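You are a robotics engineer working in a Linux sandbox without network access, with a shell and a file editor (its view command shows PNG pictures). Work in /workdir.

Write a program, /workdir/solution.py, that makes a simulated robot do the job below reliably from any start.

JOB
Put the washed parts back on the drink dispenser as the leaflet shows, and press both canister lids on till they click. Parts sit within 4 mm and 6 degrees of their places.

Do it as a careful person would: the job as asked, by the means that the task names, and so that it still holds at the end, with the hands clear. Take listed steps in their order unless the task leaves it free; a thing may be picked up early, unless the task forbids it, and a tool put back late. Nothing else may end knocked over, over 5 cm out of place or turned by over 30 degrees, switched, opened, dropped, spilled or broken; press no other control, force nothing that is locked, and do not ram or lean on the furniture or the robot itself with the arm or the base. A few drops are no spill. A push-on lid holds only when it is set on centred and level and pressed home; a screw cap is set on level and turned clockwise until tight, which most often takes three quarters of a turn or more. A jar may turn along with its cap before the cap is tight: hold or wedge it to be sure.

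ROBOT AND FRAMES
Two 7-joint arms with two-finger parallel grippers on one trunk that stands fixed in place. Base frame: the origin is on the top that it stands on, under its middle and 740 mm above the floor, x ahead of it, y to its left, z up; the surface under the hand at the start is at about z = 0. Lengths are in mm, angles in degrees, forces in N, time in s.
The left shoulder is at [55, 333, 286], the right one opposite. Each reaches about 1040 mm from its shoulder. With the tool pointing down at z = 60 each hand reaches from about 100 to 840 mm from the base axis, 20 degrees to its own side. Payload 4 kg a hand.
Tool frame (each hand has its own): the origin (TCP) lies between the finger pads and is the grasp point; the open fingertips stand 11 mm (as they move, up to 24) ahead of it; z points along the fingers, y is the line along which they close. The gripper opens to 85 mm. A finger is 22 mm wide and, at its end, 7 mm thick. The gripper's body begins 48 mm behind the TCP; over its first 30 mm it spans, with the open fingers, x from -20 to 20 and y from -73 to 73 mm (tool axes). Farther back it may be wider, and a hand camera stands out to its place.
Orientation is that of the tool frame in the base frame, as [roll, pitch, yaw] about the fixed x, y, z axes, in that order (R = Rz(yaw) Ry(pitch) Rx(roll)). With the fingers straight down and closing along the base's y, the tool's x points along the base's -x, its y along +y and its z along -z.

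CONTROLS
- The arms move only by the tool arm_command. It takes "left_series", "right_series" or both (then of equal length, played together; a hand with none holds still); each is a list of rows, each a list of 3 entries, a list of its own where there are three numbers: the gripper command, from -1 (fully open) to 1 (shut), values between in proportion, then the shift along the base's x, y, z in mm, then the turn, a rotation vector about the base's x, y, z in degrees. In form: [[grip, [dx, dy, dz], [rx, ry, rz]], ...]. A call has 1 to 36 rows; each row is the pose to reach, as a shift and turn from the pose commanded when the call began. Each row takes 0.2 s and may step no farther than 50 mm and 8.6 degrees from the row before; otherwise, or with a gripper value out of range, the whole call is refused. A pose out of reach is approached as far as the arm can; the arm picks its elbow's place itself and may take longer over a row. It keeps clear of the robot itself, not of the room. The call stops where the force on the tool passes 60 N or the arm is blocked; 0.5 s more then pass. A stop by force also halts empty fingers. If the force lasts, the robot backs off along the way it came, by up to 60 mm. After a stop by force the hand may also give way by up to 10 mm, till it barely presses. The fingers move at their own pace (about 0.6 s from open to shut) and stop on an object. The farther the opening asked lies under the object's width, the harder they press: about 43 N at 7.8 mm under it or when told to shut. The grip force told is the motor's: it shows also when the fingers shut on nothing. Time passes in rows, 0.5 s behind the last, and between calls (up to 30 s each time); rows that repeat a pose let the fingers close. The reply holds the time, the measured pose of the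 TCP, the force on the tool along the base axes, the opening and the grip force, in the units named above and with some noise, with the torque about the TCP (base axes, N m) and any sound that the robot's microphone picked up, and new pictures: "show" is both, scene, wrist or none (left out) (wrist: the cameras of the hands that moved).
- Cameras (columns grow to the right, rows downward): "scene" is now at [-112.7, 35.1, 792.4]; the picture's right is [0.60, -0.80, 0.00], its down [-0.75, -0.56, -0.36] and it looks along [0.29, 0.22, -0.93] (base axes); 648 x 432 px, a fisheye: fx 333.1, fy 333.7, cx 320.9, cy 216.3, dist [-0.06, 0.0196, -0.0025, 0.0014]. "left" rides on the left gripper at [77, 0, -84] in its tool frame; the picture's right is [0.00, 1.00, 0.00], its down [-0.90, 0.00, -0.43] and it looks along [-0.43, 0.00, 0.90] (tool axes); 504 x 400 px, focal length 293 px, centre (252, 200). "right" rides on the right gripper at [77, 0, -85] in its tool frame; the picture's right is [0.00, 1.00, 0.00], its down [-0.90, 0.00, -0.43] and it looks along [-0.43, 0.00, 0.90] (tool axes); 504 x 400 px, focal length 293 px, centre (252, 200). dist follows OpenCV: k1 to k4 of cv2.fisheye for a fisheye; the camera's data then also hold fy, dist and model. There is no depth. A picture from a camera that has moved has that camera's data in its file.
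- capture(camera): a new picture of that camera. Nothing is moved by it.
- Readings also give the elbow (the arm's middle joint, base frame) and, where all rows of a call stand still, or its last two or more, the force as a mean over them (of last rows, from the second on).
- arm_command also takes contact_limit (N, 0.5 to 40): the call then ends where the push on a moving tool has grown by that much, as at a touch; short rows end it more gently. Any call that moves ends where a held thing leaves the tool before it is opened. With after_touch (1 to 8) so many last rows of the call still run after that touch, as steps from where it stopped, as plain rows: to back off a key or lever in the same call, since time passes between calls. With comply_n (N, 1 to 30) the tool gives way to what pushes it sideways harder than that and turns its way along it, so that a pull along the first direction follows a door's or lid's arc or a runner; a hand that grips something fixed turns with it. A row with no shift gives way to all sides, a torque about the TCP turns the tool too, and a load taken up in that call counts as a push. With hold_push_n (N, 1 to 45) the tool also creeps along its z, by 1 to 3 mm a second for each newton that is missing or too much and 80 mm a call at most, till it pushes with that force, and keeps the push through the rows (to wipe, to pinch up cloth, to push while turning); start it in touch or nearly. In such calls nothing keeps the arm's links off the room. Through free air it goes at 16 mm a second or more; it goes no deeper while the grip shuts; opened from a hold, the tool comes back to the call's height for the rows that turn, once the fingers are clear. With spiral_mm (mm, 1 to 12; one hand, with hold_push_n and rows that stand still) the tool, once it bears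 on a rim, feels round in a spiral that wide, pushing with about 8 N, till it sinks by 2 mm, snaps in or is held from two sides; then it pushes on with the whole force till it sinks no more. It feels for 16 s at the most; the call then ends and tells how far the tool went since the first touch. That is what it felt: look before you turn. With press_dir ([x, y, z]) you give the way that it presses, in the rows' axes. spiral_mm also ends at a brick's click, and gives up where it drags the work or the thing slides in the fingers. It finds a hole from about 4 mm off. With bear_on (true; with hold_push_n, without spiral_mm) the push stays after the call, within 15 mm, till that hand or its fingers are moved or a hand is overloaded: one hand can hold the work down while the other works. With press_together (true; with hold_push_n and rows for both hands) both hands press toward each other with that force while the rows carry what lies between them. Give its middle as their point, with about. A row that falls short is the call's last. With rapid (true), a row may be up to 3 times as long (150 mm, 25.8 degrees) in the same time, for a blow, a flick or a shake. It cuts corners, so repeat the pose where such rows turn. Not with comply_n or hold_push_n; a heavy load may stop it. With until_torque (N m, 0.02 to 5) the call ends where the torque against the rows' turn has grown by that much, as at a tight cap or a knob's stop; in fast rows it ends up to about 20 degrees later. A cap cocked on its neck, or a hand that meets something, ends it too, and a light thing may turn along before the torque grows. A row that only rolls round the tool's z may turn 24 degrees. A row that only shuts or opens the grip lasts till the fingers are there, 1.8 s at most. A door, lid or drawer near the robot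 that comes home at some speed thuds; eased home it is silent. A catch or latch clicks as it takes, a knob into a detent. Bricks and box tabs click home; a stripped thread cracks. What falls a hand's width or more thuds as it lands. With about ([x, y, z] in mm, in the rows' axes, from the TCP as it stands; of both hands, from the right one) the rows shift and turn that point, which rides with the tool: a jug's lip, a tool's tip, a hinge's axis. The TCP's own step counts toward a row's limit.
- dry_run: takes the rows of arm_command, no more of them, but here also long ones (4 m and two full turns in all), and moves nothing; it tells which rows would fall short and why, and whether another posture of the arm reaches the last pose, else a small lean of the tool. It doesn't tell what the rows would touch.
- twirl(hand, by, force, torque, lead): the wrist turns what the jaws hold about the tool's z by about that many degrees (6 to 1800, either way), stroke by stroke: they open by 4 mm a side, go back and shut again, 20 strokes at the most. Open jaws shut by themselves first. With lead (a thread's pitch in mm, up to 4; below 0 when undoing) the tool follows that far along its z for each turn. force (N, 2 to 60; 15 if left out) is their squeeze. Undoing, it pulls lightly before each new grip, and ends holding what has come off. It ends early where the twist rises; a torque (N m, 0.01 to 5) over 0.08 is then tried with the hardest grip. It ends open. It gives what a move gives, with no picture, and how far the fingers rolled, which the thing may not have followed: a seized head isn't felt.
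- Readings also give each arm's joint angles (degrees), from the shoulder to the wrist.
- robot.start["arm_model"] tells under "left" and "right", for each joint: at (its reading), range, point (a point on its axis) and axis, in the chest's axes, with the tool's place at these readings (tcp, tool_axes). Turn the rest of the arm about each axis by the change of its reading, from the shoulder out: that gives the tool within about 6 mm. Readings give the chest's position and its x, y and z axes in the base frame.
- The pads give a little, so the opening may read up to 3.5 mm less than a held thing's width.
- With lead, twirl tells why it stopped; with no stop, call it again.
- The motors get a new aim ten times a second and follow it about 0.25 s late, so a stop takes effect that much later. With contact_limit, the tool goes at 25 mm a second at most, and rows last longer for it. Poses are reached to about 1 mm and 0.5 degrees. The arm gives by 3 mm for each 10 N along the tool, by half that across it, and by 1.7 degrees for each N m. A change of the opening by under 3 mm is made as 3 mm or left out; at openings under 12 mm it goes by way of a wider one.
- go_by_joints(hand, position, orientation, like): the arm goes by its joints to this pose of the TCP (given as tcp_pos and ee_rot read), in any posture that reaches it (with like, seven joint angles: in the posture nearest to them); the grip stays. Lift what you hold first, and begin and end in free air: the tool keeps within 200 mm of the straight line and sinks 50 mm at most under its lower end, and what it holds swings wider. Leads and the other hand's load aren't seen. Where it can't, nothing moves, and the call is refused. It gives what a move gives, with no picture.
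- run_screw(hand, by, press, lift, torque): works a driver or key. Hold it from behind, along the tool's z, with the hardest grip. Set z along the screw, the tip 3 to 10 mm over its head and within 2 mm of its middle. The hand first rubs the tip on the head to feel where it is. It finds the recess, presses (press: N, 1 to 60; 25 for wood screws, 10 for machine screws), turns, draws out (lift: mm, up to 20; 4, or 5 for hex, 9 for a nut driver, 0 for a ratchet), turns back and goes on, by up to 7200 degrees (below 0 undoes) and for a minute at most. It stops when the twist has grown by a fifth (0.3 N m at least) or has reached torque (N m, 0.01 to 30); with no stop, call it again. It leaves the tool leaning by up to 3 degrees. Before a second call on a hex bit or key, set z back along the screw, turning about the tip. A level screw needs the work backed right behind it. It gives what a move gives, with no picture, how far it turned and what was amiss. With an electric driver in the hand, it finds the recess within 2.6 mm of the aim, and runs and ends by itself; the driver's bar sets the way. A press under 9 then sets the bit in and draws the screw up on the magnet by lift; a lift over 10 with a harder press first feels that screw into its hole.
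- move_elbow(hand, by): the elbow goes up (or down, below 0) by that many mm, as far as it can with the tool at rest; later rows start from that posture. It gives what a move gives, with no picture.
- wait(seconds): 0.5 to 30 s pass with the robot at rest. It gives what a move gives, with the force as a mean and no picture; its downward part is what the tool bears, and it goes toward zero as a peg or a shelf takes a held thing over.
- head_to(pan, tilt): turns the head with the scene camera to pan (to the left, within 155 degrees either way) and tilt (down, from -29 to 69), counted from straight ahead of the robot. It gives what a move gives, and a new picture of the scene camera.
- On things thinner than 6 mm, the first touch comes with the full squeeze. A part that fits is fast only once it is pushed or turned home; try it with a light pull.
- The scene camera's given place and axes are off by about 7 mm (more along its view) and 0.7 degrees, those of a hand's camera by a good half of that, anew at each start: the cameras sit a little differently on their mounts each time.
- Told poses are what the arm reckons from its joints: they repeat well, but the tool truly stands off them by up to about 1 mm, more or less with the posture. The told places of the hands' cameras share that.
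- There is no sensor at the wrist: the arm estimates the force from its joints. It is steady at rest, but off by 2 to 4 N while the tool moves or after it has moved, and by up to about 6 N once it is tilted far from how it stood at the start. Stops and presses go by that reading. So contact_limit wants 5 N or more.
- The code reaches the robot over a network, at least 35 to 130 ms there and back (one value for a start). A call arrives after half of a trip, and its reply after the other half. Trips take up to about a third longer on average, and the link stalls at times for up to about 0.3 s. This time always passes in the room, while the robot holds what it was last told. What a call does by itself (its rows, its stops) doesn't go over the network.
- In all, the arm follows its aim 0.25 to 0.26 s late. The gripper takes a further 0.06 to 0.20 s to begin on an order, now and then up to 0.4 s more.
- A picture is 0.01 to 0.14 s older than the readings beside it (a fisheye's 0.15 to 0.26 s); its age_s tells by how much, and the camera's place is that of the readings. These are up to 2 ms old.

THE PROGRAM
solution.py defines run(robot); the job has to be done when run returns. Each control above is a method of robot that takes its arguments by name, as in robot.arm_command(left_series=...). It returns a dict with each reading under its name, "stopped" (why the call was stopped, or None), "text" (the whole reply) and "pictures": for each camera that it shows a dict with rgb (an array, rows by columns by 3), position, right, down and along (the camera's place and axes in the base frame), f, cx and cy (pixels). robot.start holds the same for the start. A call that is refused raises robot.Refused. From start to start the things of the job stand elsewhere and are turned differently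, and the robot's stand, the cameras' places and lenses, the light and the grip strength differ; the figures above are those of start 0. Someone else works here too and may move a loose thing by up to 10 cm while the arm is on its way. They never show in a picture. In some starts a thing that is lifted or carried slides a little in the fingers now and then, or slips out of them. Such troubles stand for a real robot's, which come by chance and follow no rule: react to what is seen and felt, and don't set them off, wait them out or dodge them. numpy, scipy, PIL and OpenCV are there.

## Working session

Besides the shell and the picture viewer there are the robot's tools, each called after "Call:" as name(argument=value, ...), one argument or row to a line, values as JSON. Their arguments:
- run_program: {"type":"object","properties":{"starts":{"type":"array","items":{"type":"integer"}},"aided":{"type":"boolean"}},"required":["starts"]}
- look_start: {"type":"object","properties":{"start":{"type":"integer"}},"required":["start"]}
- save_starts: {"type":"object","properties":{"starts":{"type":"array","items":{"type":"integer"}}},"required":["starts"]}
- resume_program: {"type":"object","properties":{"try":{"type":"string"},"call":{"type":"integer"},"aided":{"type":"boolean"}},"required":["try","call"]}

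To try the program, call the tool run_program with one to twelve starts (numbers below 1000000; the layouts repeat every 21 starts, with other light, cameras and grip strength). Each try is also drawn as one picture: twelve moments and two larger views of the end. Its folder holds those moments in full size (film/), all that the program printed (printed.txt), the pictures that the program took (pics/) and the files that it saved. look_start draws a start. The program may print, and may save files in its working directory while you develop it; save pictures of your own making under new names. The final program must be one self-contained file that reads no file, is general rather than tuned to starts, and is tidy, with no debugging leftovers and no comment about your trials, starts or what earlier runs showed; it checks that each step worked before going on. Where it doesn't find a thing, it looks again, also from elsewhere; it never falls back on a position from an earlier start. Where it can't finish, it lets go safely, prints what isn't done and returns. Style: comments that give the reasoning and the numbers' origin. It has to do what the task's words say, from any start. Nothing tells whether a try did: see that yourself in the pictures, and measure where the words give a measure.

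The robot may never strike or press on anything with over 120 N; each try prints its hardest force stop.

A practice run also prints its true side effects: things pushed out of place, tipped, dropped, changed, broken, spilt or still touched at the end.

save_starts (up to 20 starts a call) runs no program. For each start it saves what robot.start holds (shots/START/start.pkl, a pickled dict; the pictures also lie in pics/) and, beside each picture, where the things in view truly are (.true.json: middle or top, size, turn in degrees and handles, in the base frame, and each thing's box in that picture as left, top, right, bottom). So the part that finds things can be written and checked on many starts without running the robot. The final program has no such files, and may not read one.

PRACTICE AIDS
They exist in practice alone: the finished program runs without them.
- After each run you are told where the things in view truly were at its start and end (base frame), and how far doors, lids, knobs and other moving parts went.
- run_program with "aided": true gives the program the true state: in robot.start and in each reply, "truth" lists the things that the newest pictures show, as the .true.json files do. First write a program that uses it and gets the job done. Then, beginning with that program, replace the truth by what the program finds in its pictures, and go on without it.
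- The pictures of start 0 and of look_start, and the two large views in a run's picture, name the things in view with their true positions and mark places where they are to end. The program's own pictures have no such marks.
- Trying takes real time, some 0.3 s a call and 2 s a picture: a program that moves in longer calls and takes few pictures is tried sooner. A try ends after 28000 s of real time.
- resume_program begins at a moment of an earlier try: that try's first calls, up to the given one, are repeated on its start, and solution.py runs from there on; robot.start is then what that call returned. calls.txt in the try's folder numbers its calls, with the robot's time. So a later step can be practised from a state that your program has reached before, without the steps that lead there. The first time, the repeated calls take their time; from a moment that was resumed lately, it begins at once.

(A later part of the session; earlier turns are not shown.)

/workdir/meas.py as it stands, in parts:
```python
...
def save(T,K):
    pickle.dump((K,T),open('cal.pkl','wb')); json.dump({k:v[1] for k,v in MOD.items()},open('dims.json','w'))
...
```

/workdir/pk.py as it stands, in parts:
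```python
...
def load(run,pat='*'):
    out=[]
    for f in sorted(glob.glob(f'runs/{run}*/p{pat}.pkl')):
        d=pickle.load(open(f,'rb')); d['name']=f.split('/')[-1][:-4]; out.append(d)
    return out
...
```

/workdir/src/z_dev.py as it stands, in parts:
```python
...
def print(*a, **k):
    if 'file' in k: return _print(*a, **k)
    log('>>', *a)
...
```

Call:
resume_program(
  try="053_start171",
  call=315,
  aided=true,
)

```text
start 171: the program ran to its end; ended at 616 s after 5 calls; force stops 0; side effects: canister lid is still touched; picture: runs/055_start171/film.png
truly, at the start (base frame, mm): drip pan middle [303.0, 250.0, 12.0], turned 1.0 degrees; cup grid middle [330.0, 376.0, 11.0], turned -3.0 degrees; bowl bridge middle [302.0, 484.0, 13.0], turned 2.0 degrees; mixing funnel middle [275.0, 982.0, 23.0], turned 92.0 degrees; steam hood middle [177.0, 815.0, 10.0], turned 131.0 degrees; cocoa canister middle [302.0, 809.0, 45.0], turned -93.0 degrees; powder rotor middle [351.0, 984.0, 37.0], turned 125.0 degrees; mixing funnel middle [428.0, 1019.0, 23.0], turned -9.0 degrees; steam hood middle [91.0, 1029.0, 10.0], turned -79.0 degrees; malt canister middle [505.0, 888.0, 45.0], turned 56.0 degrees; powder rotor middle [156.0, 936.0, 37.0], turned 17.0 degrees; canister lid middle [486.0, 195.0, 10.0], turned -37.0 degrees; canister lid middle [111.0, 139.0, 10.0], turned -134.0 degrees; tiffin lid middle [365.0, 2.0, 10.0], turned -90.0 degrees; medium tiffin tin middle [263.0, -95.0, 24.0], turned -90.0 degrees; tiffin handle middle [358.0, -165.0, 21.0], turned -90.0 degrees
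truly, at the end (base frame, mm): drip pan middle [269.0, 651.0, 24.0], turned 90.0 degrees; cup grid middle [270.0, 650.0, 38.0], turned 90.0 degrees; bowl bridge middle [286.0, 651.0, 138.0], turned -90.0 degrees; mixing funnel middle [286.0, 696.0, 136.0], turned 108.0 degrees; steam hood middle [287.0, 606.0, 161.0], turned 117.0 degrees; cocoa canister middle [348.0, 696.0, 234.0], turned -90.0 degrees; powder rotor middle [375.0, 605.0, 207.0], turned 90.0 degrees; mixing funnel middle [286.0, 606.0, 136.0], turned -9.0 degrees; steam hood middle [287.0, 695.0, 161.0], turned -139.0 degrees; malt canister middle [348.0, 606.0, 210.0], turned -90.0 degrees; canister lid middle [375.0, 696.0, 282.0], turned 90.0 degrees; canister lid middle [111.0, 139.0, 10.0], turned -134.0 degrees; drink dispenser middle [320.0, 650.0, 87.0], turned -90.0 degrees; tiffin lid middle [365.0, 2.0, 10.0], turned -90.0 degrees; medium tiffin tin middle [263.0, -95.0, 24.0], turned -90.0 degrees; tiffin handle middle [358.0, -165.0, 21.0], turned -90.0 degrees
[375.9, 694.4, 318.2] [-179.9, 0.1, 179.9] 63.8
[375.0, 696.0, 329.7] 75.2 [-0.5, 1.3, -2.2] None [] [('cocoa canister', [348.0, 695.0, 210.0], 0), ('malt canister', [348.0, 606.0, 210.0], 0), ('canister lid', [375.0, 695.0, 259.0], 0), ('canister lid', [111.0, 139.0, 10.0], 0)]
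[374.9, 695.9, 277.5] 75.2 [-0.7, 3.1, -1.2] None [] [('cocoa canister', [348.0, 695.0, 210.0], 0), ('malt canister', [348.0, 606.0, 210.0], 0), ('canister lid', [375.0, 695.0, 259.0], 0), ('canister lid', [111.0, 139.0, 10.0], 0)]
[375.0, 696.0, 277.7] 58.1 [-0.7, 3.3, -2.0] None [] [('cocoa canister', [348.0, 696.0, 210.0], 0), ('malt canister', [348.0, 606.0, 210.0], 0), ('canister lid', [375.0, 696.0, 259.0], 0), ('canister lid', [111.0, 139.0, 10.0], 0)]
[375.0, 696.4, 289.7] 58.1 [0.0, 2.7, -3.7] None [] [('cocoa canister', [348.0, 697.0, 222.0], 0), ('malt canister', [348.0, 606.0, 210.0], 0), ('canister lid', [376.0, 697.0, 271.0], 0), ('canister lid', [111.0, 139.0, 10.0], 0)]
[374.8, 696.1, 301.0] 58.1 [-0.3, 1.7, -3.6] None [] [('cocoa canister', [348.0, 696.0, 234.0], 0), ('malt canister', [348.0, 606.0, 210.0], 0), ('canister lid', [375.0, 697.0, 282.0], 0), ('canister lid', [111.0, 139.0, 10.0], 0)]
```

```bash
cd /workdir && grep -h "heard" runs/0[34]*_start*/log.txt | grep -E "snap|click" | awk '{k="other"; if ($0 ~ /hold_push_n=32/) k="press32"; else if ($0 ~ /hold_push_n=45/) k="press45"; else if ($0 ~ /contact_limit/) k="contact"; sub(/.*heard:/,""); print k, $0}' | sort | uniq -c; cat > solution.py <<'E'
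import re
def run(robot):
    s = robot.start
    print(s['left_tcp_pos'], s['left_wrist_force'], s['stopped'], re.findall('heard:.*', s['text']))
E
```

```text
      2 contact  snap
     32 press32  snap
```

Call:
resume_program(
  try="053_start171",
  call=310,
  aided=true,
)

```text
start 171: the program ran to its end; ended at 600 s after 0 calls; force stops 0; side effects: canister lid is still touched; picture: runs/056_start171/film.png
truly, at the start (base frame, mm): drip pan middle [303.0, 250.0, 12.0], turned 1.0 degrees; cup grid middle [330.0, 376.0, 11.0], turned -3.0 degrees; bowl bridge middle [302.0, 484.0, 13.0], turned 2.0 degrees; mixing funnel middle [275.0, 982.0, 23.0], turned 92.0 degrees; steam hood middle [177.0, 815.0, 10.0], turned 131.0 degrees; cocoa canister middle [302.0, 809.0, 45.0], turned -93.0 degrees; powder rotor middle [351.0, 984.0, 37.0], turned 125.0 degrees; mixing funnel middle [428.0, 1019.0, 23.0], turned -9.0 degrees; steam hood middle [91.0, 1029.0, 10.0], turned -79.0 degrees; malt canister middle [505.0, 888.0, 45.0], turned 56.0 degrees; powder rotor middle [156.0, 936.0, 37.0], turned 17.0 degrees; canister lid middle [486.0, 195.0, 10.0], turned -37.0 degrees; canister lid middle [111.0, 139.0, 10.0], turned -134.0 degrees; tiffin lid middle [365.0, 2.0, 10.0], turned -90.0 degrees; medium tiffin tin middle [263.0, -95.0, 24.0], turned -90.0 degrees; tiffin handle middle [358.0, -165.0, 21.0], turned -90.0 degrees
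truly, at the end (base frame, mm): drip pan middle [269.0, 651.0, 24.0], turned 90.0 degrees; cup grid middle [270.0, 650.0, 38.0], turned 90.0 degrees; bowl bridge middle [286.0, 651.0, 138.0], turned -90.0 degrees; mixing funnel middle [286.0, 696.0, 136.0], turned 108.0 degrees; steam hood middle [287.0, 606.0, 161.0], turned 117.0 degrees; cocoa canister middle [348.0, 695.0, 210.0], turned -90.0 degrees; powder rotor middle [375.0, 605.0, 207.0], turned 90.0 degrees; mixing funnel middle [286.0, 606.0, 136.0], turned -9.0 degrees; steam hood middle [287.0, 695.0, 161.0], turned -139.0 degrees; malt canister middle [348.0, 606.0, 210.0], turned -90.0 degrees; powder rotor middle [375.0, 695.0, 206.0], turned 90.0 degrees; canister lid middle [375.0, 695.0, 259.0], turned 90.0 degrees; canister lid middle [111.0, 139.0, 10.0], turned -134.0 degrees; drink dispenser middle [320.0, 650.0, 87.0], turned -90.0 degrees; tiffin lid middle [365.0, 2.0, 10.0], turned -90.0 degrees; medium tiffin tin middle [263.0, -95.0, 24.0], turned -90.0 degrees
[375.8, 695.0, 282.5] [-1.0, 0.9, 5.4] None []
```

```bash
cd /workdir && cat > solution.py <<'E'
import numpy as np, re
def lids(r): return [(t['name'][:12], t['centre']) for t in r.get('truth') or [] if 'canister' in t['name'] and t['centre'][1] > 650]
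def run(robot):
    def go(tag, g, d, n, **k):
        r = robot.arm_command(left_series=[[g, [x * (i + 1) / n for x in d], [0, 0, 0]] for i in range(n)] + [[g, list(d), [0, 0, 0]]] * 3, show='wrist', **k)
        print(tag, r['left_tcp_pos'], r['left_gripper_width'], r['left_wrist_force'][2], r['stopped'], re.findall('heard:.*', r['text']), lids(r)); return r
    go('lift unclicked', 1, (0, 0, 12), 4)
    go('back', 1, (0, 0, -12), 6, contact_limit=8)
    go('open', -0.5, (0, 0, 0), 3)
    go('up', -0.5, (0, 0, 30), 3)
    r = go('shut', 1, (0, 0, 0), 3)
    r = go('touch', 1, (0, 0, 292.5 - r['left_tcp_pos'][2]), 6, contact_limit=8)
    r = go('press', 1, (0, 0, 0), 9, hold_push_n=32, press_dir=[0, 0, -1])
    r = go('up', 1, (0, 0, 35), 2)
    r = go('open', -0.75, (0, 0, 0), 3)
    r = go('down', -0.75, (0, 0, 280 - r['left_tcp_pos'][2]), 6, contact_limit=8)
    go('shut', 1, (0, 0, 0), 3)
    go('lift clicked', 1, (0, 0, 12), 4)
E
```

```text
(no output)
```

Call:
resume_program(
  try="053_start171",
  call=310,
  aided=true,
)

```text
start 171: the program ran to its end; ended at 626 s after 12 calls; force stops 0; side effects: canister lid is still touched; picture: runs/057_start171/film.png
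truly, at the start (base frame, mm): drip pan middle [303.0, 250.0, 12.0], turned 1.0 degrees; cup grid middle [330.0, 376.0, 11.0], turned -3.0 degrees; bowl bridge middle [302.0, 484.0, 13.0], turned 2.0 degrees; mixing funnel middle [275.0, 982.0, 23.0], turned 92.0 degrees; steam hood middle [177.0, 815.0, 10.0], turned 131.0 degrees; cocoa canister middle [302.0, 809.0, 45.0], turned -93.0 degrees; powder rotor middle [351.0, 984.0, 37.0], turned 125.0 degrees; mixing funnel middle [428.0, 1019.0, 23.0], turned -9.0 degrees; steam hood middle [91.0, 1029.0, 10.0], turned -79.0 degrees; malt canister middle [505.0, 888.0, 45.0], turned 56.0 degrees; powder rotor middle [156.0, 936.0, 37.0], turned 17.0 degrees; canister lid middle [486.0, 195.0, 10.0], turned -37.0 degrees; canister lid middle [111.0, 139.0, 10.0], turned -134.0 degrees; tiffin lid middle [365.0, 2.0, 10.0], turned -90.0 degrees; medium tiffin tin middle [263.0, -95.0, 24.0], turned -90.0 degrees; tiffin handle middle [358.0, -165.0, 21.0], turned -90.0 degrees
truly, at the end (base frame, mm): drip pan middle [269.0, 651.0, 24.0], turned 90.0 degrees; cup grid middle [270.0, 650.0, 38.0], turned 90.0 degrees; bowl bridge middle [286.0, 651.0, 138.0], turned -90.0 degrees; mixing funnel middle [286.0, 696.0, 136.0], turned 108.0 degrees; steam hood middle [287.0, 606.0, 161.0], turned 117.0 degrees; cocoa canister middle [348.0, 695.0, 222.0], turned -90.0 degrees; powder rotor middle [375.0, 605.0, 207.0], turned 90.0 degrees; mixing funnel middle [286.0, 606.0, 136.0], turned -9.0 degrees; steam hood middle [287.0, 695.0, 161.0], turned -139.0 degrees; malt canister middle [348.0, 606.0, 210.0], turned -90.0 degrees; canister lid middle [375.0, 695.0, 269.0], turned 90.0 degrees; canister lid middle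 [111.0, 139.0, 10.0], turned -134.0 degrees; drink dispenser middle [320.0, 650.0, 87.0], turned -90.0 degrees; tiffin lid middle [365.0, 2.0, 10.0], turned -90.0 degrees; medium tiffin tin middle [263.0, -95.0, 24.0], turned -90.0 degrees; tiffin handle middle [358.0, -165.0, 21.0], turned -90.0 degrees
lift unclicked [375.8, 694.7, 290.3] 58.1 -2.0 None [] [('cocoa canist', [348.0, 695.0, 210.0]), ('canister lid', [375.0, 695.0, 266.0])]
back [375.7, 694.7, 282.6] 58.1 4.9 None [] [('cocoa canist', [348.0, 695.0, 210.0]), ('canister lid', [375.0, 695.0, 259.0])]
open [375.6, 694.5, 282.7] 63.8 -2.0 None [] [('cocoa canist', [348.0, 695.0, 210.0]), ('canister lid', [375.0, 695.0, 259.0])]
up [375.0, 694.6, 308.4] 63.8 -4.1 None [] [('cocoa canist', [348.0, 695.0, 210.0]), ('canister lid', [375.0, 695.0, 259.0])]
shut [375.0, 694.6, 308.2] 0.0 -4.0 None [] [('cocoa canist', [348.0, 695.0, 210.0]), ('canister lid', [375.0, 695.0, 259.0])]
touch [375.7, 694.6, 292.6] 0.0 -1.6 None [] [('cocoa canist', [348.0, 695.0, 210.0]), ('canister lid', [375.0, 695.0, 259.0])]
press [375.9, 695.6, 290.2] 0.0 32.5 None ['heard: snap'] [('cocoa canist', [348.0, 696.0, 210.0]), ('canister lid', [375.0, 696.0, 257.0])]
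up [375.4, 695.1, 304.9] 0.0 -3.3 None [] [('cocoa canist', [348.0, 695.0, 210.0]), ('canister lid', [375.0, 695.0, 258.0])]
open [375.4, 695.1, 304.8] 75.2 -3.3 None [] [('cocoa canist', [348.0, 695.0, 210.0]), ('canister lid', [375.0, 695.0, 258.0])]
down [375.3, 695.5, 280.4] 75.2 -0.3 None [] [('cocoa canist', [348.0, 695.0, 210.0]), ('canister lid', [375.0, 695.0, 258.0])]
shut [375.3, 695.5, 280.6] 58.1 -1.3 None [] [('cocoa canist', [348.0, 696.0, 210.0]), ('canister lid', [375.0, 696.0, 258.0])]
lift clicked [375.3, 695.1, 292.2] 58.1 -2.3 None [] [('cocoa canist', [348.0, 695.0, 222.0]), ('canister lid', [375.0, 695.0, 269.0])]
```

```bash
cd /workdir && cp keep/final_v5.py solution.py && cmp solution.py runs/053_start171/solution.py && echo same
```

```text
same
```

Call:
run_program(
  starts=[175,176,177,178,179,180,181,182,183,191,192,193],
  aided=false,
)

```text
start 175: the program ran to its end; ended at 660 s after 363 calls; force stops 0; side effects: none; picture: runs/058_start175/film.png
truly, at the start (base frame, mm): drip pan middle [214.0, 173.0, 12.0], turned -6.0 degrees; cup grid middle [228.0, 319.0, 11.0], turned -3.0 degrees; bowl bridge middle [224.0, 430.0, 13.0], turned 172.0 degrees; mixing funnel middle [503.0, 861.0, 23.0], turned -43.0 degrees; steam hood middle [314.0, 773.0, 10.0], turned -21.0 degrees; cocoa canister middle [233.0, 941.0, 45.0], turned 153.0 degrees; powder rotor middle [236.0, 1082.0, 37.0], turned 56.0 degrees; mixing funnel middle [52.0, 832.0, 23.0], turned -100.0 degrees; malt canister middle [461.0, 612.0, 45.0], turned 3.0 degrees; powder rotor middle [101.0, 1031.0, 37.0], turned -128.0 degrees; canister lid middle [412.0, 166.0, 10.0], turned -91.0 degrees; canister lid middle [153.0, 31.0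, 10.0], turned -100.0 degrees; tiffin lid middle [315.0, -48.0, 10.0], turned -90.0 degrees; medium tiffin tin middle [213.0, -145.0, 24.0], turned -90.0 degrees; tiffin handle middle [308.0, -215.0, 21.0], turned -90.0 degrees; drink dispenser middle [270.0, 600.0, 87.0], turned -90.0 degrees
truly, at the end (base frame, mm): drip pan middle [220.0, 601.0, 24.0], turned 90.0 degrees; cup grid middle [221.0, 602.0, 38.0], turned -90.0 degrees; bowl bridge middle [238.0, 600.0, 138.0], turned -90.0 degrees; mixing funnel middle [238.0, 555.0, 136.0], turned -27.0 degrees; steam hood middle [238.0, 646.0, 161.0], turned 69.0 degrees; cocoa canister middle [298.0, 645.0, 210.0], turned -90.0 degrees; mixing funnel middle [238.0, 645.0, 136.0], turned -115.0 degrees; steam hood middle [238.0, 555.0, 161.0], turned -91.0 degrees; malt canister middle [299.0, 556.0, 210.0], turned -90.0 degrees; canister lid middle [326.0, 556.0, 258.0], turned 90.0 degrees; canister lid middle [325.0, 645.0, 258.0], turned 90.0 degrees; tiffin lid middle [315.0, -48.0, 10.0], turned -90.0 degrees; drink dispenser middle [270.0, 600.0, 87.0], turned -90.0 degrees; leaflet middle [654.0, 349.0, 133.0], turned -90.0 degrees; tiffin handle middle [308.0, -215.0, 21.0], turned -90.0 degrees; medium tiffin tin middle [213.0, -145.0, 24.0], turned -90.0 degrees
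All parts are in place.

start 176: the program ran to its end; ended at 728 s after 389 calls; force stops 0; side effects: none; picture: runs/058_start176/film.png
truly, at the start (base frame, mm): drip pan middle [298.0, 250.0, 12.0], turned 0.0 degrees; cup grid middle [360.0, 383.0, 11.0], turned -6.0 degrees; bowl bridge middle [324.0, 492.0, 13.0], turned 1.0 degrees; mixing funnel middle [517.0, 744.0, 23.0], turned -57.0 degrees; steam hood middle [107.0, 896.0, 10.0], turned 173.0 degrees; cocoa canister middle [573.0, 916.0, 45.0], turned 57.0 degrees; powder rotor middle [275.0, 829.0, 37.0], turned 104.0 degrees; mixing funnel middle [285.0, 1037.0, 23.0], turned -146.0 degrees; steam hood middle [379.0, 1170.0, 10.0], turned 64.0 degrees; malt canister middle [343.0, 911.0, 45.0], turned -83.0 degrees; powder rotor middle [84.0, 744.0, 37.0], turned -108.0 degrees; canister lid middle [456.0, 208.0, 10.0], turned -147.0 degrees; canister lid middle [231.0, 111.0, 10.0], turned 143.0 degrees; tiffin lid middle [365.0, 2.0, 10.0], turned -90.0 degrees; medium tiffin tin middle [263.0, -95.0, 24.0], turned -90.0 degrees; tiffin handle middle [358.0, -165.0, 21.0], turned -90.0 degrees
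truly, at the end (base frame, mm): drip pan middle [271.0, 651.0, 24.0], turned 90.0 degrees; cup grid middle [271.0, 652.0, 38.0], turned 89.0 degrees; bowl bridge middle [288.0, 651.0, 138.0], turned -90.0 degrees; mixing funnel middle [287.0, 696.0, 136.0], turned -57.0 degrees; steam hood middle [288.0, 696.0, 161.0], turned 143.0 degrees; cocoa canister middle [349.0, 696.0, 210.0], turned -90.0 degrees; mixing funnel middle [288.0, 606.0, 136.0], turned -147.0 degrees; steam hood middle [287.0, 606.0, 161.0], turned 169.0 degrees; malt canister middle [349.0, 605.0, 210.0], turned -90.0 degrees; canister lid middle [377.0, 696.0, 259.0], turned 90.0 degrees; canister lid middle [376.0, 605.0, 259.0], turned -90.0 degrees; drink dispenser middle [320.0, 650.0, 87.0], turned -90.0 degrees; leaflet middle [649.0, 302.0, 133.0], turned -92.0 degrees; tiffin handle middle [358.0, -165.0, 21.0], turned -90.0 degrees; medium tiffin tin middle [263.0, -95.0, 24.0], turned -90.0 degrees; tiffin lid middle [365.0, 2.0, 10.0], turned -90.0 degrees
the drip pan is not where it was
the drip pan is not where it was
the cup grid does not sit in its place
All parts are in place.

start 177: the program ran to its end; ended at 705 s after 368 calls; force stops 0; side effects: none; picture: runs/058_start177/film.png
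truly, at the start (base frame, mm): drip pan middle [258.0, -70.0, 12.0], turned 14.0 degrees; cup grid middle [232.0, 71.0, 11.0], turned 1.0 degrees; bowl bridge middle [343.0, 193.0, 13.0], turned -2.0 degrees; mixing funnel middle [310.0, 744.0, 23.0], turned 163.0 degrees; steam hood middle [495.0, 546.0, 10.0], turned 155.0 degrees; cocoa canister middle [263.0, 512.0, 45.0], turned -95.0 degrees; powder rotor middle [232.0, 873.0, 37.0], turned 156.0 degrees; mixing funnel middle [85.0, 609.0, 23.0], turned -123.0 degrees; steam hood middle [202.0, 787.0, 10.0], turned 132.0 degrees; malt canister middle [289.0, 605.0, 45.0], turned -98.0 degrees; powder rotor middle [582.0, 568.0, 37.0], turned 62.0 degrees; canister lid middle [436.0, -39.0, 10.0], turned -87.0 degrees; canister lid middle [422.0, -146.0, 10.0], turned 82.0 degrees; drink dispenser middle [320.0, 350.0, 87.0], turned -90.0 degrees; leaflet middle [630.0, -10.0, 133.0], turned -85.0 degrees
truly, at the end (base frame, mm): drip pan middle [269.0, 350.0, 24.0], turned 91.0 degrees; cup grid middle [271.0, 350.0, 38.0], turned 91.0 degrees; bowl bridge middle [287.0, 350.0, 138.0], turned 90.0 degrees; mixing funnel middle [288.0, 395.0, 136.0], turned 133.0 degrees; steam hood middle [289.0, 304.0, 161.0], turned 140.0 degrees; cocoa canister middle [349.0, 396.0, 210.0], turned -90.0 degrees; mixing funnel middle [288.0, 304.0, 136.0], turned 102.0 degrees; steam hood middle [289.0, 395.0, 161.0], turned 27.0 degrees; malt canister middle [349.0, 305.0, 210.0], turned -90.0 degrees; canister lid middle [376.0, 396.0, 258.0], turned 90.0 degrees; canister lid middle [376.0, 305.0, 258.0], turned 90.0 degrees; drink dispenser middle [320.0, 350.0, 87.0], turned -90.0 degrees; leaflet middle [630.0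, -10.0, 133.0], turned -85.0 degrees
the cup grid is not where it was
the powder rotor is not where it was
the powder rotor is not where it was
All parts are in place.

start 178: the program ran to its end; ended at 610 s after 336 calls; force stops 0; side effects: none; picture: runs/058_start178/film.png
truly, at the start (base frame, mm): drip pan middle [298.0, -150.0, 12.0], turned 0.0 degrees; cup grid middle [296.0, -22.0, 11.0], turned -2.0 degrees; bowl bridge middle [402.0, 90.0, 13.0], turned 2.0 degrees; mixing funnel middle [157.0, 705.0, 23.0], turned 65.0 degrees; steam hood middle [563.0, 366.0, 10.0], turned 99.0 degrees; cocoa canister middle [258.0, 415.0, 45.0], turned -91.0 degrees; powder rotor middle [517.0, 587.0, 37.0], turned 113.0 degrees; mixing funnel middle [304.0, 763.0, 23.0], turned 89.0 degrees; malt canister middle [294.0, 572.0, 45.0], turned 155.0 degrees; powder rotor middle [397.0, 708.0, 37.0], turned -177.0 degrees; canister lid middle [462.0, -15.0, 10.0], turned 57.0 degrees; canister lid middle [118.0, -147.0, 10.0], turned -106.0 degrees; drink dispenser middle [320.0, 250.0, 87.0], turned -90.0 degrees; leaflet middle [662.0, -71.0, 133.0], turned -89.0 degrees
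truly, at the end (base frame, mm): drip pan middle [271.0, 251.0, 24.0], turned 90.0 degrees; cup grid middle [272.0, 253.0, 38.0], turned 90.0 degrees; bowl bridge middle [287.0, 251.0, 138.0], turned -90.0 degrees; mixing funnel middle [287.0, 206.0, 136.0], turned -129.0 degrees; steam hood middle [288.0, 295.0, 161.0], turned 84.0 degrees; cocoa canister middle [349.0, 295.0, 210.0], turned -90.0 degrees; mixing funnel middle [287.0, 296.0, 136.0], turned 28.0 degrees; steam hood middle [288.0, 207.0, 161.0], turned 123.0 degrees; malt canister middle [348.0, 205.0, 210.0], turned -90.0 degrees; canister lid middle [375.0, 205.0, 258.0], turned 90.0 degrees; canister lid middle [376.0, 295.0, 258.0], turned 91.0 degrees; drink dispenser middle [320.0, 250.0, 87.0], turned -90.0 degrees; leaflet middle [662.0, -71.0, 133.0], turned -89.0 degrees; tiffin lid middle [365.0, -398.0, 10.0], turned -90.0 degrees
the dispenser does not stand quite where it seemed to
All parts are in place.

start 179: the program ran to its end; ended at 689 s after 385 calls; force stops 0; side effects: none; picture: runs/058_start179/film.png
truly, at the start (base frame, mm): drip pan middle [235.0, 219.0, 12.0], turned -11.0 degrees; cup grid middle [227.0, 372.0, 11.0], turned 1.0 degrees; bowl bridge middle [345.0, 481.0, 13.0], turned -174.0 degrees; mixing funnel middle [598.0, 874.0, 23.0], turned -43.0 degrees; steam hood middle [107.0, 848.0, 10.0], turned -26.0 degrees; cocoa canister middle [306.0, 819.0, 45.0], turned -82.0 degrees; mixing funnel middle [257.0, 1020.0, 23.0], turned 64.0 degrees; malt canister middle [88.0, 651.0, 45.0], turned -92.0 degrees; powder rotor middle [461.0, 1110.0, 37.0], turned 91.0 degrees; canister lid middle [131.0, 81.0, 10.0], turned 22.0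 degrees; canister lid middle [438.0, 318.0, 10.0], turned -26.0 degrees; tiffin lid middle [365.0, 2.0, 10.0], turned -90.0 degrees; medium tiffin tin middle [263.0, -95.0, 24.0], turned -90.0 degrees; tiffin handle middle [358.0, -165.0, 21.0], turned -90.0 degrees; leaflet middle [632.0, 265.0, 133.0], turned -84.0 degrees; drink dispenser middle [320.0, 650.0, 87.0], turned -90.0 degrees
truly, at the end (base frame, mm): drip pan middle [270.0, 651.0, 24.0], turned -90.0 degrees; cup grid middle [270.0, 650.0, 38.0], turned 90.0 degrees; bowl bridge middle [287.0, 650.0, 138.0], turned -90.0 degrees; steam hood middle [287.0, 696.0, 161.0], turned -71.0 degrees; cocoa canister middle [347.0, 694.0, 210.0], turned -90.0 degrees; mixing funnel middle [287.0, 695.0, 136.0], turned 4.0 degrees; malt canister middle [348.0, 606.0, 210.0], turned -90.0 degrees; canister lid middle [375.0, 606.0, 258.0], turned 90.0 degrees; canister lid middle [374.0, 694.0, 258.0], turned 91.0 degrees; medium tiffin tin middle [263.0, -95.0, 24.0], turned -90.0 degrees; tiffin handle middle [358.0, -165.0, 21.0], turned -90.0 degrees; tiffin lid middle [365.0, 2.0, 10.0], turned -90.0 degrees; deep tiffin tin middle [263.0, -232.0, 28.0], turned -90.0 degrees; drink dispenser middle [320.0, 650.0, 87.0], turned -90.0 degrees; leaflet middle [632.0, 265.0, 133.0], turned -84.0 degrees
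All parts are in place.

start 180: the program ran to its end; ended at 573 s after 332 calls; force stops 0; side effects: none; picture: runs/058_start180/film.png
truly, at the start (base frame, mm): drip pan middle [208.0, 137.0, 12.0], turned 60.0 degrees; cup grid middle [131.0, -70.0, 11.0], turned -77.0 degrees; bowl bridge middle [285.0, 296.0, 13.0], turned 2.0 degrees; mixing funnel middle [524.0, 783.0, 23.0], turned -24.0 degrees; steam hood middle [72.0, 661.0, 10.0], turned -80.0 degrees; cocoa canister middle [242.0, 665.0, 45.0], turned -92.0 degrees; powder rotor middle [318.0, 853.0, 37.0], turned -163.0 degrees; mixing funnel middle [491.0, 636.0, 23.0], turned -57.0 degrees; steam hood middle [277.0, 937.0, 10.0], turned 30.0 degrees; malt canister middle [236.0, 758.0, 45.0], turned -78.0 degrees; powder rotor middle [425.0, 746.0, 37.0], turned -88.0 degrees; canister lid middle [399.0, -10.0, 10.0], turned 26.0 degrees; canister lid middle [426.0, 146.0, 10.0], turned -105.0 degrees; leaflet middle [603.0, 149.0, 133.0], turned -92.0 degrees; tiffin lid middle [315.0, -148.0, 10.0], turned -90.0 degrees
truly, at the end (base frame, mm): drip pan middle [219.0, 500.0, 24.0], turned -90.0 degrees; cup grid middle [220.0, 500.0, 38.0], turned 90.0 degrees; bowl bridge middle [238.0, 500.0, 138.0], turned 90.0 degrees; mixing funnel middle [238.0, 545.0, 136.0], turned -8.0 degrees; steam hood middle [238.0, 546.0, 161.0], turned -110.0 degrees; cocoa canister middle [298.0, 544.0, 210.0], turned -90.0 degrees; mixing funnel middle [238.0, 455.0, 136.0], turned -87.0 degrees; steam hood middle [238.0, 454.0, 161.0], turned -15.0 degrees; malt canister middle [299.0, 454.0, 210.0], turned -90.0 degrees; canister lid middle [326.0, 454.0, 258.0], turned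 90.0 degrees; canister lid middle [325.0, 544.0, 258.0], turned 90.0 degrees; drink dispenser middle [270.0, 500.0, 87.0], turned -90.0 degrees; leaflet middle [603.0, 149.0, 133.0], turned -92.0 degrees; tiffin lid middle [315.0, -148.0, 10.0], turned -90.0 degrees; tiffin handle middle [308.0, -315.0, 21.0], turned -90.0 degrees
All parts are in place.

start 181: the program ran to its end; ended at 672 s after 359 calls; force stops 0; side effects: none; picture: runs/058_start181/film.png
truly, at the start (base frame, mm): drip pan middle [217.0, -55.0, 12.0], turned -2.0 degrees; cup grid middle [232.0, 67.0, 11.0], turned 4.0 degrees; bowl bridge middle [295.0, 172.0, 13.0], turned -3.0 degrees; mixing funnel middle [270.0, 816.0, 23.0], turned 86.0 degrees; steam hood middle [21.0, 540.0, 10.0], turned 158.0 degrees; cocoa canister middle [284.0, 545.0, 45.0], turned -94.0 degrees; powder rotor middle [516.0, 427.0, 37.0], turned -175.0 degrees; mixing funnel middle [367.0, 786.0, 23.0], turned -174.0 degrees; steam hood middle [56.0, 757.0, 10.0], turned -179.0 degrees; malt canister middle [456.0, 715.0, 45.0], turned -171.0 degrees; powder rotor middle [314.0, 682.0, 37.0], turned -74.0 degrees; canister lid middle [354.0, -168.0, 10.0], turned -7.0 degrees; canister lid middle [197.0, -231.0, 10.0], turned -150.0 degrees; leaflet middle [591.0, 50.0, 133.0], turned -103.0 degrees; drink dispenser middle [270.0, 350.0, 87.0], turned -90.0 degrees
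truly, at the end (base frame, mm): drip pan middle [220.0, 350.0, 24.0], turned 90.0 degrees; cup grid middle [219.0, 352.0, 38.0], turned 89.0 degrees; bowl bridge middle [237.0, 350.0, 138.0], turned 90.0 degrees; mixing funnel middle [238.0, 396.0, 136.0], turned 56.0 degrees; steam hood middle [238.0, 396.0, 161.0], turned 128.0 degrees; cocoa canister middle [298.0, 394.0, 210.0], turned -90.0 degrees; mixing funnel middle [237.0, 305.0, 136.0], turned 95.0 degrees; steam hood middle [237.0, 305.0, 161.0], turned 89.0 degrees; malt canister middle [299.0, 304.0, 210.0], turned -90.0 degrees; canister lid middle [325.0, 394.0, 258.0], turned -89.0 degrees; canister lid middle [326.0, 305.0, 258.0], turned -90.0 degrees; drink dispenser middle [270.0, 350.0, 87.0], turned -90.0 degrees; leaflet middle [591.0, 50.0, 133.0], turned -103.0 degrees; leaflet middle [562.0, -700.0, 133.0], turned -90.0 degrees
the steam hood is not where it was
the steam hood is not where it was
All parts are in place.

start 182: the program ran to its end; ended at 835 s after 417 calls; force stops 0; side effects: none; picture: runs/058_start182/film.png
truly, at the start (base frame, mm): drip pan middle [198.0, -130.0, 12.0], turned -92.0 degrees; cup grid middle [249.0, 61.0, 11.0], turned 11.0 degrees; bowl bridge middle [315.0, 182.0, 13.0], turned 0.0 degrees; mixing funnel middle [49.0, 613.0, 23.0], turned 33.0 degrees; steam hood middle [398.0, 574.0, 10.0], turned 14.0 degrees; cocoa canister middle [589.0, 511.0, 45.0], turned 92.0 degrees; powder rotor middle [248.0, 788.0, 37.0], turned -30.0 degrees; mixing funnel middle [367.0, 779.0, 23.0], turned -63.0 degrees; steam hood middle [307.0, 911.0, 10.0], turned 7.0 degrees; malt canister middle [189.0, 588.0, 45.0], turned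 -69.0 degrees; powder rotor middle [520.0, 645.0, 37.0], turned 114.0 degrees; canister lid middle [459.0, 50.0, 10.0], turned 114.0 degrees; canister lid middle [468.0, -121.0, 10.0], turned -55.0 degrees; drink dispenser middle [320.0, 350.0, 87.0], turned -90.0 degrees; leaflet middle [674.0, 42.0, 133.0], turned -83.0 degrees
truly, at the end (base frame, mm): drip pan middle [268.0, 349.0, 24.0], turned 90.0 degrees; cup grid middle [269.0, 350.0, 38.0], turned 90.0 degrees; bowl bridge middle [287.0, 351.0, 138.0], turned 90.0 degrees; mixing funnel middle [288.0, 305.0, 136.0], turned -117.0 degrees; steam hood middle [288.0, 396.0, 161.0], turned -16.0 degrees; cocoa canister middle [349.0, 395.0, 210.0], turned -90.0 degrees; mixing funnel middle [287.0, 395.0, 136.0], turned -77.0 degrees; steam hood middle [290.0, 306.0, 161.0], turned 68.0 degrees; malt canister middle [350.0, 304.0, 210.0], turned -90.0 degrees; canister lid middle [376.0, 396.0, 258.0], turned -90.0 degrees; canister lid middle [377.0, 304.0, 258.0], turned 90.0 degrees; drink dispenser middle [320.0, 350.0, 87.0], turned -90.0 degrees; leaflet middle [674.0, 42.0, 133.0], turned -83.0 degrees
the canister lid is not where it was
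the canister lid slipped out
the canister lid slipped out
All parts are in place.

start 183: the program ran to its end; ended at 634 s after 364 calls; force stops 0; side effects: none; picture: runs/058_start183/film.png
truly, at the start (base frame, mm): drip pan middle [447.0, 86.0, 12.0], turned -92.0 degrees; cup grid middle [293.0, 178.0, 11.0], turned 0.0 degrees; bowl bridge middle [342.0, 285.0, 13.0], turned 4.0 degrees; mixing funnel middle [172.0, 624.0, 23.0], turned -4.0 degrees; steam hood middle [140.0, 480.0, 10.0], turned -133.0 degrees; cocoa canister middle [511.0, 714.0, 45.0], turned -87.0 degrees; powder rotor middle [111.0, 809.0, 37.0], turned -144.0 degrees; steam hood middle [285.0, 984.0, 10.0], turned -9.0 degrees; malt canister middle [317.0, 736.0, 45.0], turned -128.0 degrees; powder rotor middle [407.0, 613.0, 37.0], turned 138.0 degrees; canister lid middle [163.0, 97.0, 10.0], turned 7.0 degrees; canister lid middle [425.0, -88.0, 10.0], turned -100.0 degrees; leaflet middle [641.0, 67.0, 133.0], turned -97.0 degrees; tiffin lid middle [365.0, -198.0, 10.0], turned -90.0 degrees
truly, at the end (base frame, mm): drip pan middle [269.0, 448.0, 24.0], turned -90.0 degrees; cup grid middle [270.0, 449.0, 38.0], turned 91.0 degrees; bowl bridge middle [287.0, 450.0, 138.0], turned -90.0 degrees; mixing funnel middle [288.0, 495.0, 136.0], turned -79.0 degrees; steam hood middle [287.0, 405.0, 161.0], turned -178.0 degrees; cocoa canister middle [349.0, 494.0, 210.0], turned -90.0 degrees; mixing funnel middle [288.0, 405.0, 136.0], turned 79.0 degrees; steam hood middle [288.0, 495.0, 161.0], turned -49.0 degrees; malt canister middle [349.0, 405.0, 210.0], turned -90.0 degrees; canister lid middle [376.0, 405.0, 258.0], turned 90.0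 degrees; canister lid middle [376.0, 494.0, 258.0], turned 90.0 degrees; drink dispenser middle [320.0, 450.0, 87.0], turned -90.0 degrees; leaflet middle [641.0, 67.0, 133.0], turned -97.0 degrees
All parts are in place.

start 191: the program ran to its end; ended at 1029 s after 454 calls; force stops 0; side effects: none; picture: runs/058_start191/film.png
truly, at the start (base frame, mm): drip pan middle [203.0, -80.0, 12.0], turned -31.0 degrees; cup grid middle [190.0, 132.0, 11.0], turned 16.0 degrees; bowl bridge middle [452.0, 263.0, 13.0], turned -91.0 degrees; mixing funnel middle [406.0, 551.0, 23.0], turned -13.0 degrees; steam hood middle [-11.0, 677.0, 10.0], turned 98.0 degrees; cocoa canister middle [238.0, 522.0, 45.0], turned -81.0 degrees; powder rotor middle [495.0, 695.0, 37.0], turned 25.0 degrees; mixing funnel middle [185.0, 864.0, 23.0], turned 88.0 degrees; steam hood middle [-9.0, 412.0, 10.0], turned 83.0 degrees; malt canister middle [285.0, 641.0, 45.0], turned -103.0 degrees; powder rotor middle [360.0, 794.0, 37.0], turned 58.0 degrees; canister lid middle [456.0, 65.0, 10.0], turned 68.0 degrees; canister lid middle [371.0, -51.0, 10.0], turned 49.0 degrees; leaflet middle [644.0, 18.0, 133.0], turned -92.0 degrees; drink dispenser middle [270.0, 350.0, 87.0], turned -90.0 degrees
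truly, at the end (base frame, mm): drip pan middle [219.0, 350.0, 24.0], turned 90.0 degrees; cup grid middle [219.0, 350.0, 38.0], turned 90.0 degrees; bowl bridge middle [237.0, 350.0, 138.0], turned -90.0 degrees; mixing funnel middle [237.0, 395.0, 136.0], turned -13.0 degrees; steam hood middle [238.0, 395.0, 161.0], turned 24.0 degrees; cocoa canister middle [299.0, 395.0, 210.0], turned -90.0 degrees; mixing funnel middle [237.0, 305.0, 136.0], turned 13.0 degrees; steam hood middle [238.0, 304.0, 161.0], turned -98.0 degrees; malt canister middle [299.0, 305.0, 210.0], turned -90.0 degrees; canister lid middle [326.0, 395.0, 258.0], turned 90.0 degrees; canister lid middle [326.0, 305.0, 258.0], turned 90.0 degrees; drink dispenser middle [270.0, 350.0, 87.0], turned -90.0 degrees; leaflet middle [644.0, 18.0, 133.0], turned -92.0 degrees
the cup grid does not sit in its place
the hand did not get down to the cup grid
the hand did not get down to the cup grid
the hand did not get down to the cup grid
the hand did not get down to the cup grid
the hand did not get down to the cup grid
the hand did not get down to the cup grid
the hand did not get down to the cup grid
the hand did not get down to the cup grid
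the cup grid could not be set down
All parts are in place.

start 192: the program ran to its end; ended at 635 s after 343 calls; force stops 0; side effects: none; picture: runs/058_start192/film.png
truly, at the start (base frame, mm): drip pan middle [303.0, 250.0, 12.0], turned 1.0 degrees; cup grid middle [330.0, 376.0, 11.0], turned -3.0 degrees; bowl bridge middle [302.0, 484.0, 13.0], turned 2.0 degrees; mixing funnel middle [275.0, 982.0, 23.0], turned 92.0 degrees; steam hood middle [177.0, 815.0, 10.0], turned 131.0 degrees; cocoa canister middle [302.0, 809.0, 45.0], turned -93.0 degrees; powder rotor middle [351.0, 984.0, 37.0], turned 125.0 degrees; mixing funnel middle [428.0, 1019.0, 23.0], turned -9.0 degrees; steam hood middle [91.0, 1029.0, 10.0], turned -79.0 degrees; malt canister middle [505.0, 888.0, 45.0], turned 56.0 degrees; powder rotor middle [156.0, 936.0, 37.0], turned 17.0 degrees; canister lid middle [486.0, 195.0, 10.0], turned -37.0 degrees; canister lid middle [111.0, 139.0, 10.0], turned -134.0 degrees; tiffin lid middle [365.0, 2.0, 10.0], turned -90.0 degrees; medium tiffin tin middle [263.0, -95.0, 24.0], turned -90.0 degrees; tiffin handle middle [358.0, -165.0, 21.0], turned -90.0 degrees
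truly, at the end (base frame, mm): drip pan middle [270.0, 652.0, 24.0], turned -90.0 degrees; cup grid middle [270.0, 650.0, 38.0], turned 90.0 degrees; bowl bridge middle [287.0, 651.0, 138.0], turned 90.0 degrees; steam hood middle [288.0, 606.0, 161.0], turned 101.0 degrees; cocoa canister middle [349.0, 696.0, 210.0], turned -90.0 degrees; mixing funnel middle [287.0, 606.0, 136.0], turned -9.0 degrees; malt canister middle [349.0, 606.0, 210.0], turned -90.0 degrees; canister lid middle [376.0, 696.0, 258.0], turned 90.0 degrees; canister lid middle [376.0, 606.0, 258.0], turned 90.0 degrees; drink dispenser middle [320.0, 650.0, 87.0], turned -90.0 degrees; tiffin lid middle [365.0, 2.0, 10.0], turned -90.0 degrees; tiffin handle middle [358.0, -165.0, 21.0], turned -90.0 degrees; medium tiffin tin middle [263.0, -95.0, 24.0], turned -90.0 degrees; deep tiffin tin middle [263.0, -232.0, 28.0], turned -90.0 degrees
All parts are in place.

start 193: the program ran to its end; ended at 736 s after 397 calls; force stops 0; side effects: none; picture: runs/058_start193/film.png
truly, at the start (base frame, mm): drip pan middle [250.0, 208.0, 12.0], turned 5.0 degrees; cup grid middle [298.0, 337.0, 11.0], turned -4.0 degrees; bowl bridge middle [259.0, 442.0, 13.0], turned -4.0 degrees; mixing funnel middle [317.0, 1074.0, 23.0], turned 105.0 degrees; steam hood middle [509.0, 914.0, 10.0], turned 147.0 degrees; cocoa canister middle [63.0, 835.0, 45.0], turned -156.0 degrees; powder rotor middle [234.0, 811.0, 37.0], turned -20.0 degrees; mixing funnel middle [267.0, 983.0, 23.0], turned -132.0 degrees; steam hood middle [485.0, 706.0, 10.0], turned 41.0 degrees; malt canister middle [37.0, 620.0, 45.0], turned 30.0 degrees; powder rotor middle [124.0, 1123.0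, 37.0], turned 156.0 degrees; canister lid middle [234.0, 89.0, 10.0], turned -93.0 degrees; canister lid middle [183.0, -26.0, 10.0], turned -80.0 degrees; tiffin lid middle [315.0, -48.0, 10.0], turned -90.0 degrees; medium tiffin tin middle [213.0, -145.0, 24.0], turned -90.0 degrees; tiffin handle middle [308.0, -215.0, 21.0], turned -90.0 degrees
truly, at the end (base frame, mm): drip pan middle [219.0, 602.0, 24.0], turned 90.0 degrees; cup grid middle [220.0, 602.0, 38.0], turned 90.0 degrees; bowl bridge middle [237.0, 600.0, 138.0], turned 90.0 degrees; mixing funnel middle [237.0, 555.0, 136.0], turned 166.0 degrees; steam hood middle [237.0, 646.0, 161.0], turned 177.0 degrees; cocoa canister middle [298.0, 645.0, 210.0], turned -90.0 degrees; mixing funnel middle [238.0, 646.0, 136.0], turned -118.0 degrees; steam hood middle [238.0, 555.0, 161.0], turned 101.0 degrees; malt canister middle [297.0, 556.0, 210.0], turned -90.0 degrees; canister lid middle [324.0, 556.0, 258.0], turned 90.0 degrees; canister lid middle [325.0, 645.0, 258.0], turned 90.0 degrees; leaflet middle [516.0, 374.0, 133.0], turned -91.0 degrees; drink dispenser middle [270.0, 600.0, 87.0], turned -90.0 degrees
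All parts are in place.
```

```bash
cd /workdir && cat > /tmp/seq.py <<'E'
import sys, glob, json, numpy as np
from PIL import Image, ImageDraw
d, a, b = sys.argv[1], int(sys.argv[2]), int(sys.argv[3]); stride = int(sys.argv[4]) if len(sys.argv) > 4 else 1
fs=[f for f in sorted(glob.glob(f'/workdir/runs/{d}/pics/*_[lr]*.png')) if a<=int(f.split('/')[-1][:3])<=b][::stride]
ims=[]
for f in fs:
    im=Image.open(f).convert('RGB').resize((378,300)); ImageDraw.Draw(im).text((4,4),f.split('/')[-1],fill=(255,255,0)); ims.append(np.array(im))
while len(ims)%4: ims.append(np.zeros_like(ims[0]))
Image.fromarray(np.vstack([np.hstack(ims[i:i+4]) for i in range(0,len(ims),4)])).save('/tmp/seq.png'); print(len(fs))
E
python3 - <<'E'
import glob, json
for f in sorted(glob.glob('/workdir/runs/058_start191/pics/*.json'))[:75]:
    j=json.load(open(f)); print(f.split('/')[-1][:-5], [round(x) for x in j.get('position', j.get('camera',{}).get('position',[]))], end='; ')
E
```

```text
000_left [335, 493, 488]; 000_right [379, 60, 452]; 000_scene [-96, 30, 802]; 005_left [312, 667, 400]; 008_right [313, 5, 476]; 015_right [178, 456, 345]; 022_right [325, -96, 254]; 025_right [325, -96, 157]; 027_right [324, -95, 133]; 035_right [178, 456, 345]; 038_right [169, 464, 267]; 040_right [169, 464, 158]; 043_right [170, 463, 146]; 046_right [177, 452, 344]; 053_right [167, 208, 237]; 056_right [167, 207, 141]; 058_right [167, 208, 117]; 069_right [143, 326, 318]; 072_right [139, 352, 159]; 074_right [140, 353, 160]; 076_right [139, 352, 158]; 080_right [140, 353, 147]; 084_right [143, 328, 320]; 089_right [140, 337, 328]; 092_right [142, 342, 168]; 096_right [138, 338, 328]; 108_right [140, 339, 326]; 110_right [141, 343, 163]; 116_right [142, 339, 335]; 122_right [140, 340, 324]; 124_right [141,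 343, 164]; 129_right [142, 341, 329]; 135_right [140, 338, 331]; 137_right [139, 343, 169]; 142_right [142, 338, 336]; 148_right [141, 339, 325]; 150_right [141, 343, 164]; 152_right [142, 341, 142]; 158_right [167, 49, 232]; 161_right [164, 48, 137]; 164_right [164, 48, 117]; 169_right [143, 325, 318]; 174_right [162, 46, 226]; 176_right [162, 47, 141]; 178_right [163, 45, 117]; 184_right [144, 325, 319]; 192_right [218, 70, 231]; 195_right [219, 70, 138]; 198_right [218, 70, 117]; 205_right [148, 324, 322]; 210_right [218, 70, 244]; 212_right [218, 71, 147]; 214_right [218, 70, 123]; 221_right [148, 324, 322]; 223_right [137, 349, 166]; 225_right [138, 351, 166]; 227_right [138, 351, 165]; 231_right [138, 351, 151]; 234_right [146, 324, 322]; 241_left [546, 260, 224]; 243_left [547, 261, 127]; 246_left [546, 261, 104]; 251_left [325, 352, 285]; 253_left [333, 351, 248]; 255_left [332, 350, 249]; 257_left [330, 351, 250]; 260_left [331, 350, 229]; 263_left [325, 351, 285]; 267_left [488, 599, 245]; 270_left [487, 599, 149]; 272_left [488, 600, 125]; 277_left [318, 442, 299]; 279_left [319, 443, 264]; 281_left [318, 443, 239]; 284_left [318, 443, 300]; 
```

```bash
cd /workdir && python3 /tmp/seq.py 058_start191 69 124
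```

```text
14
```

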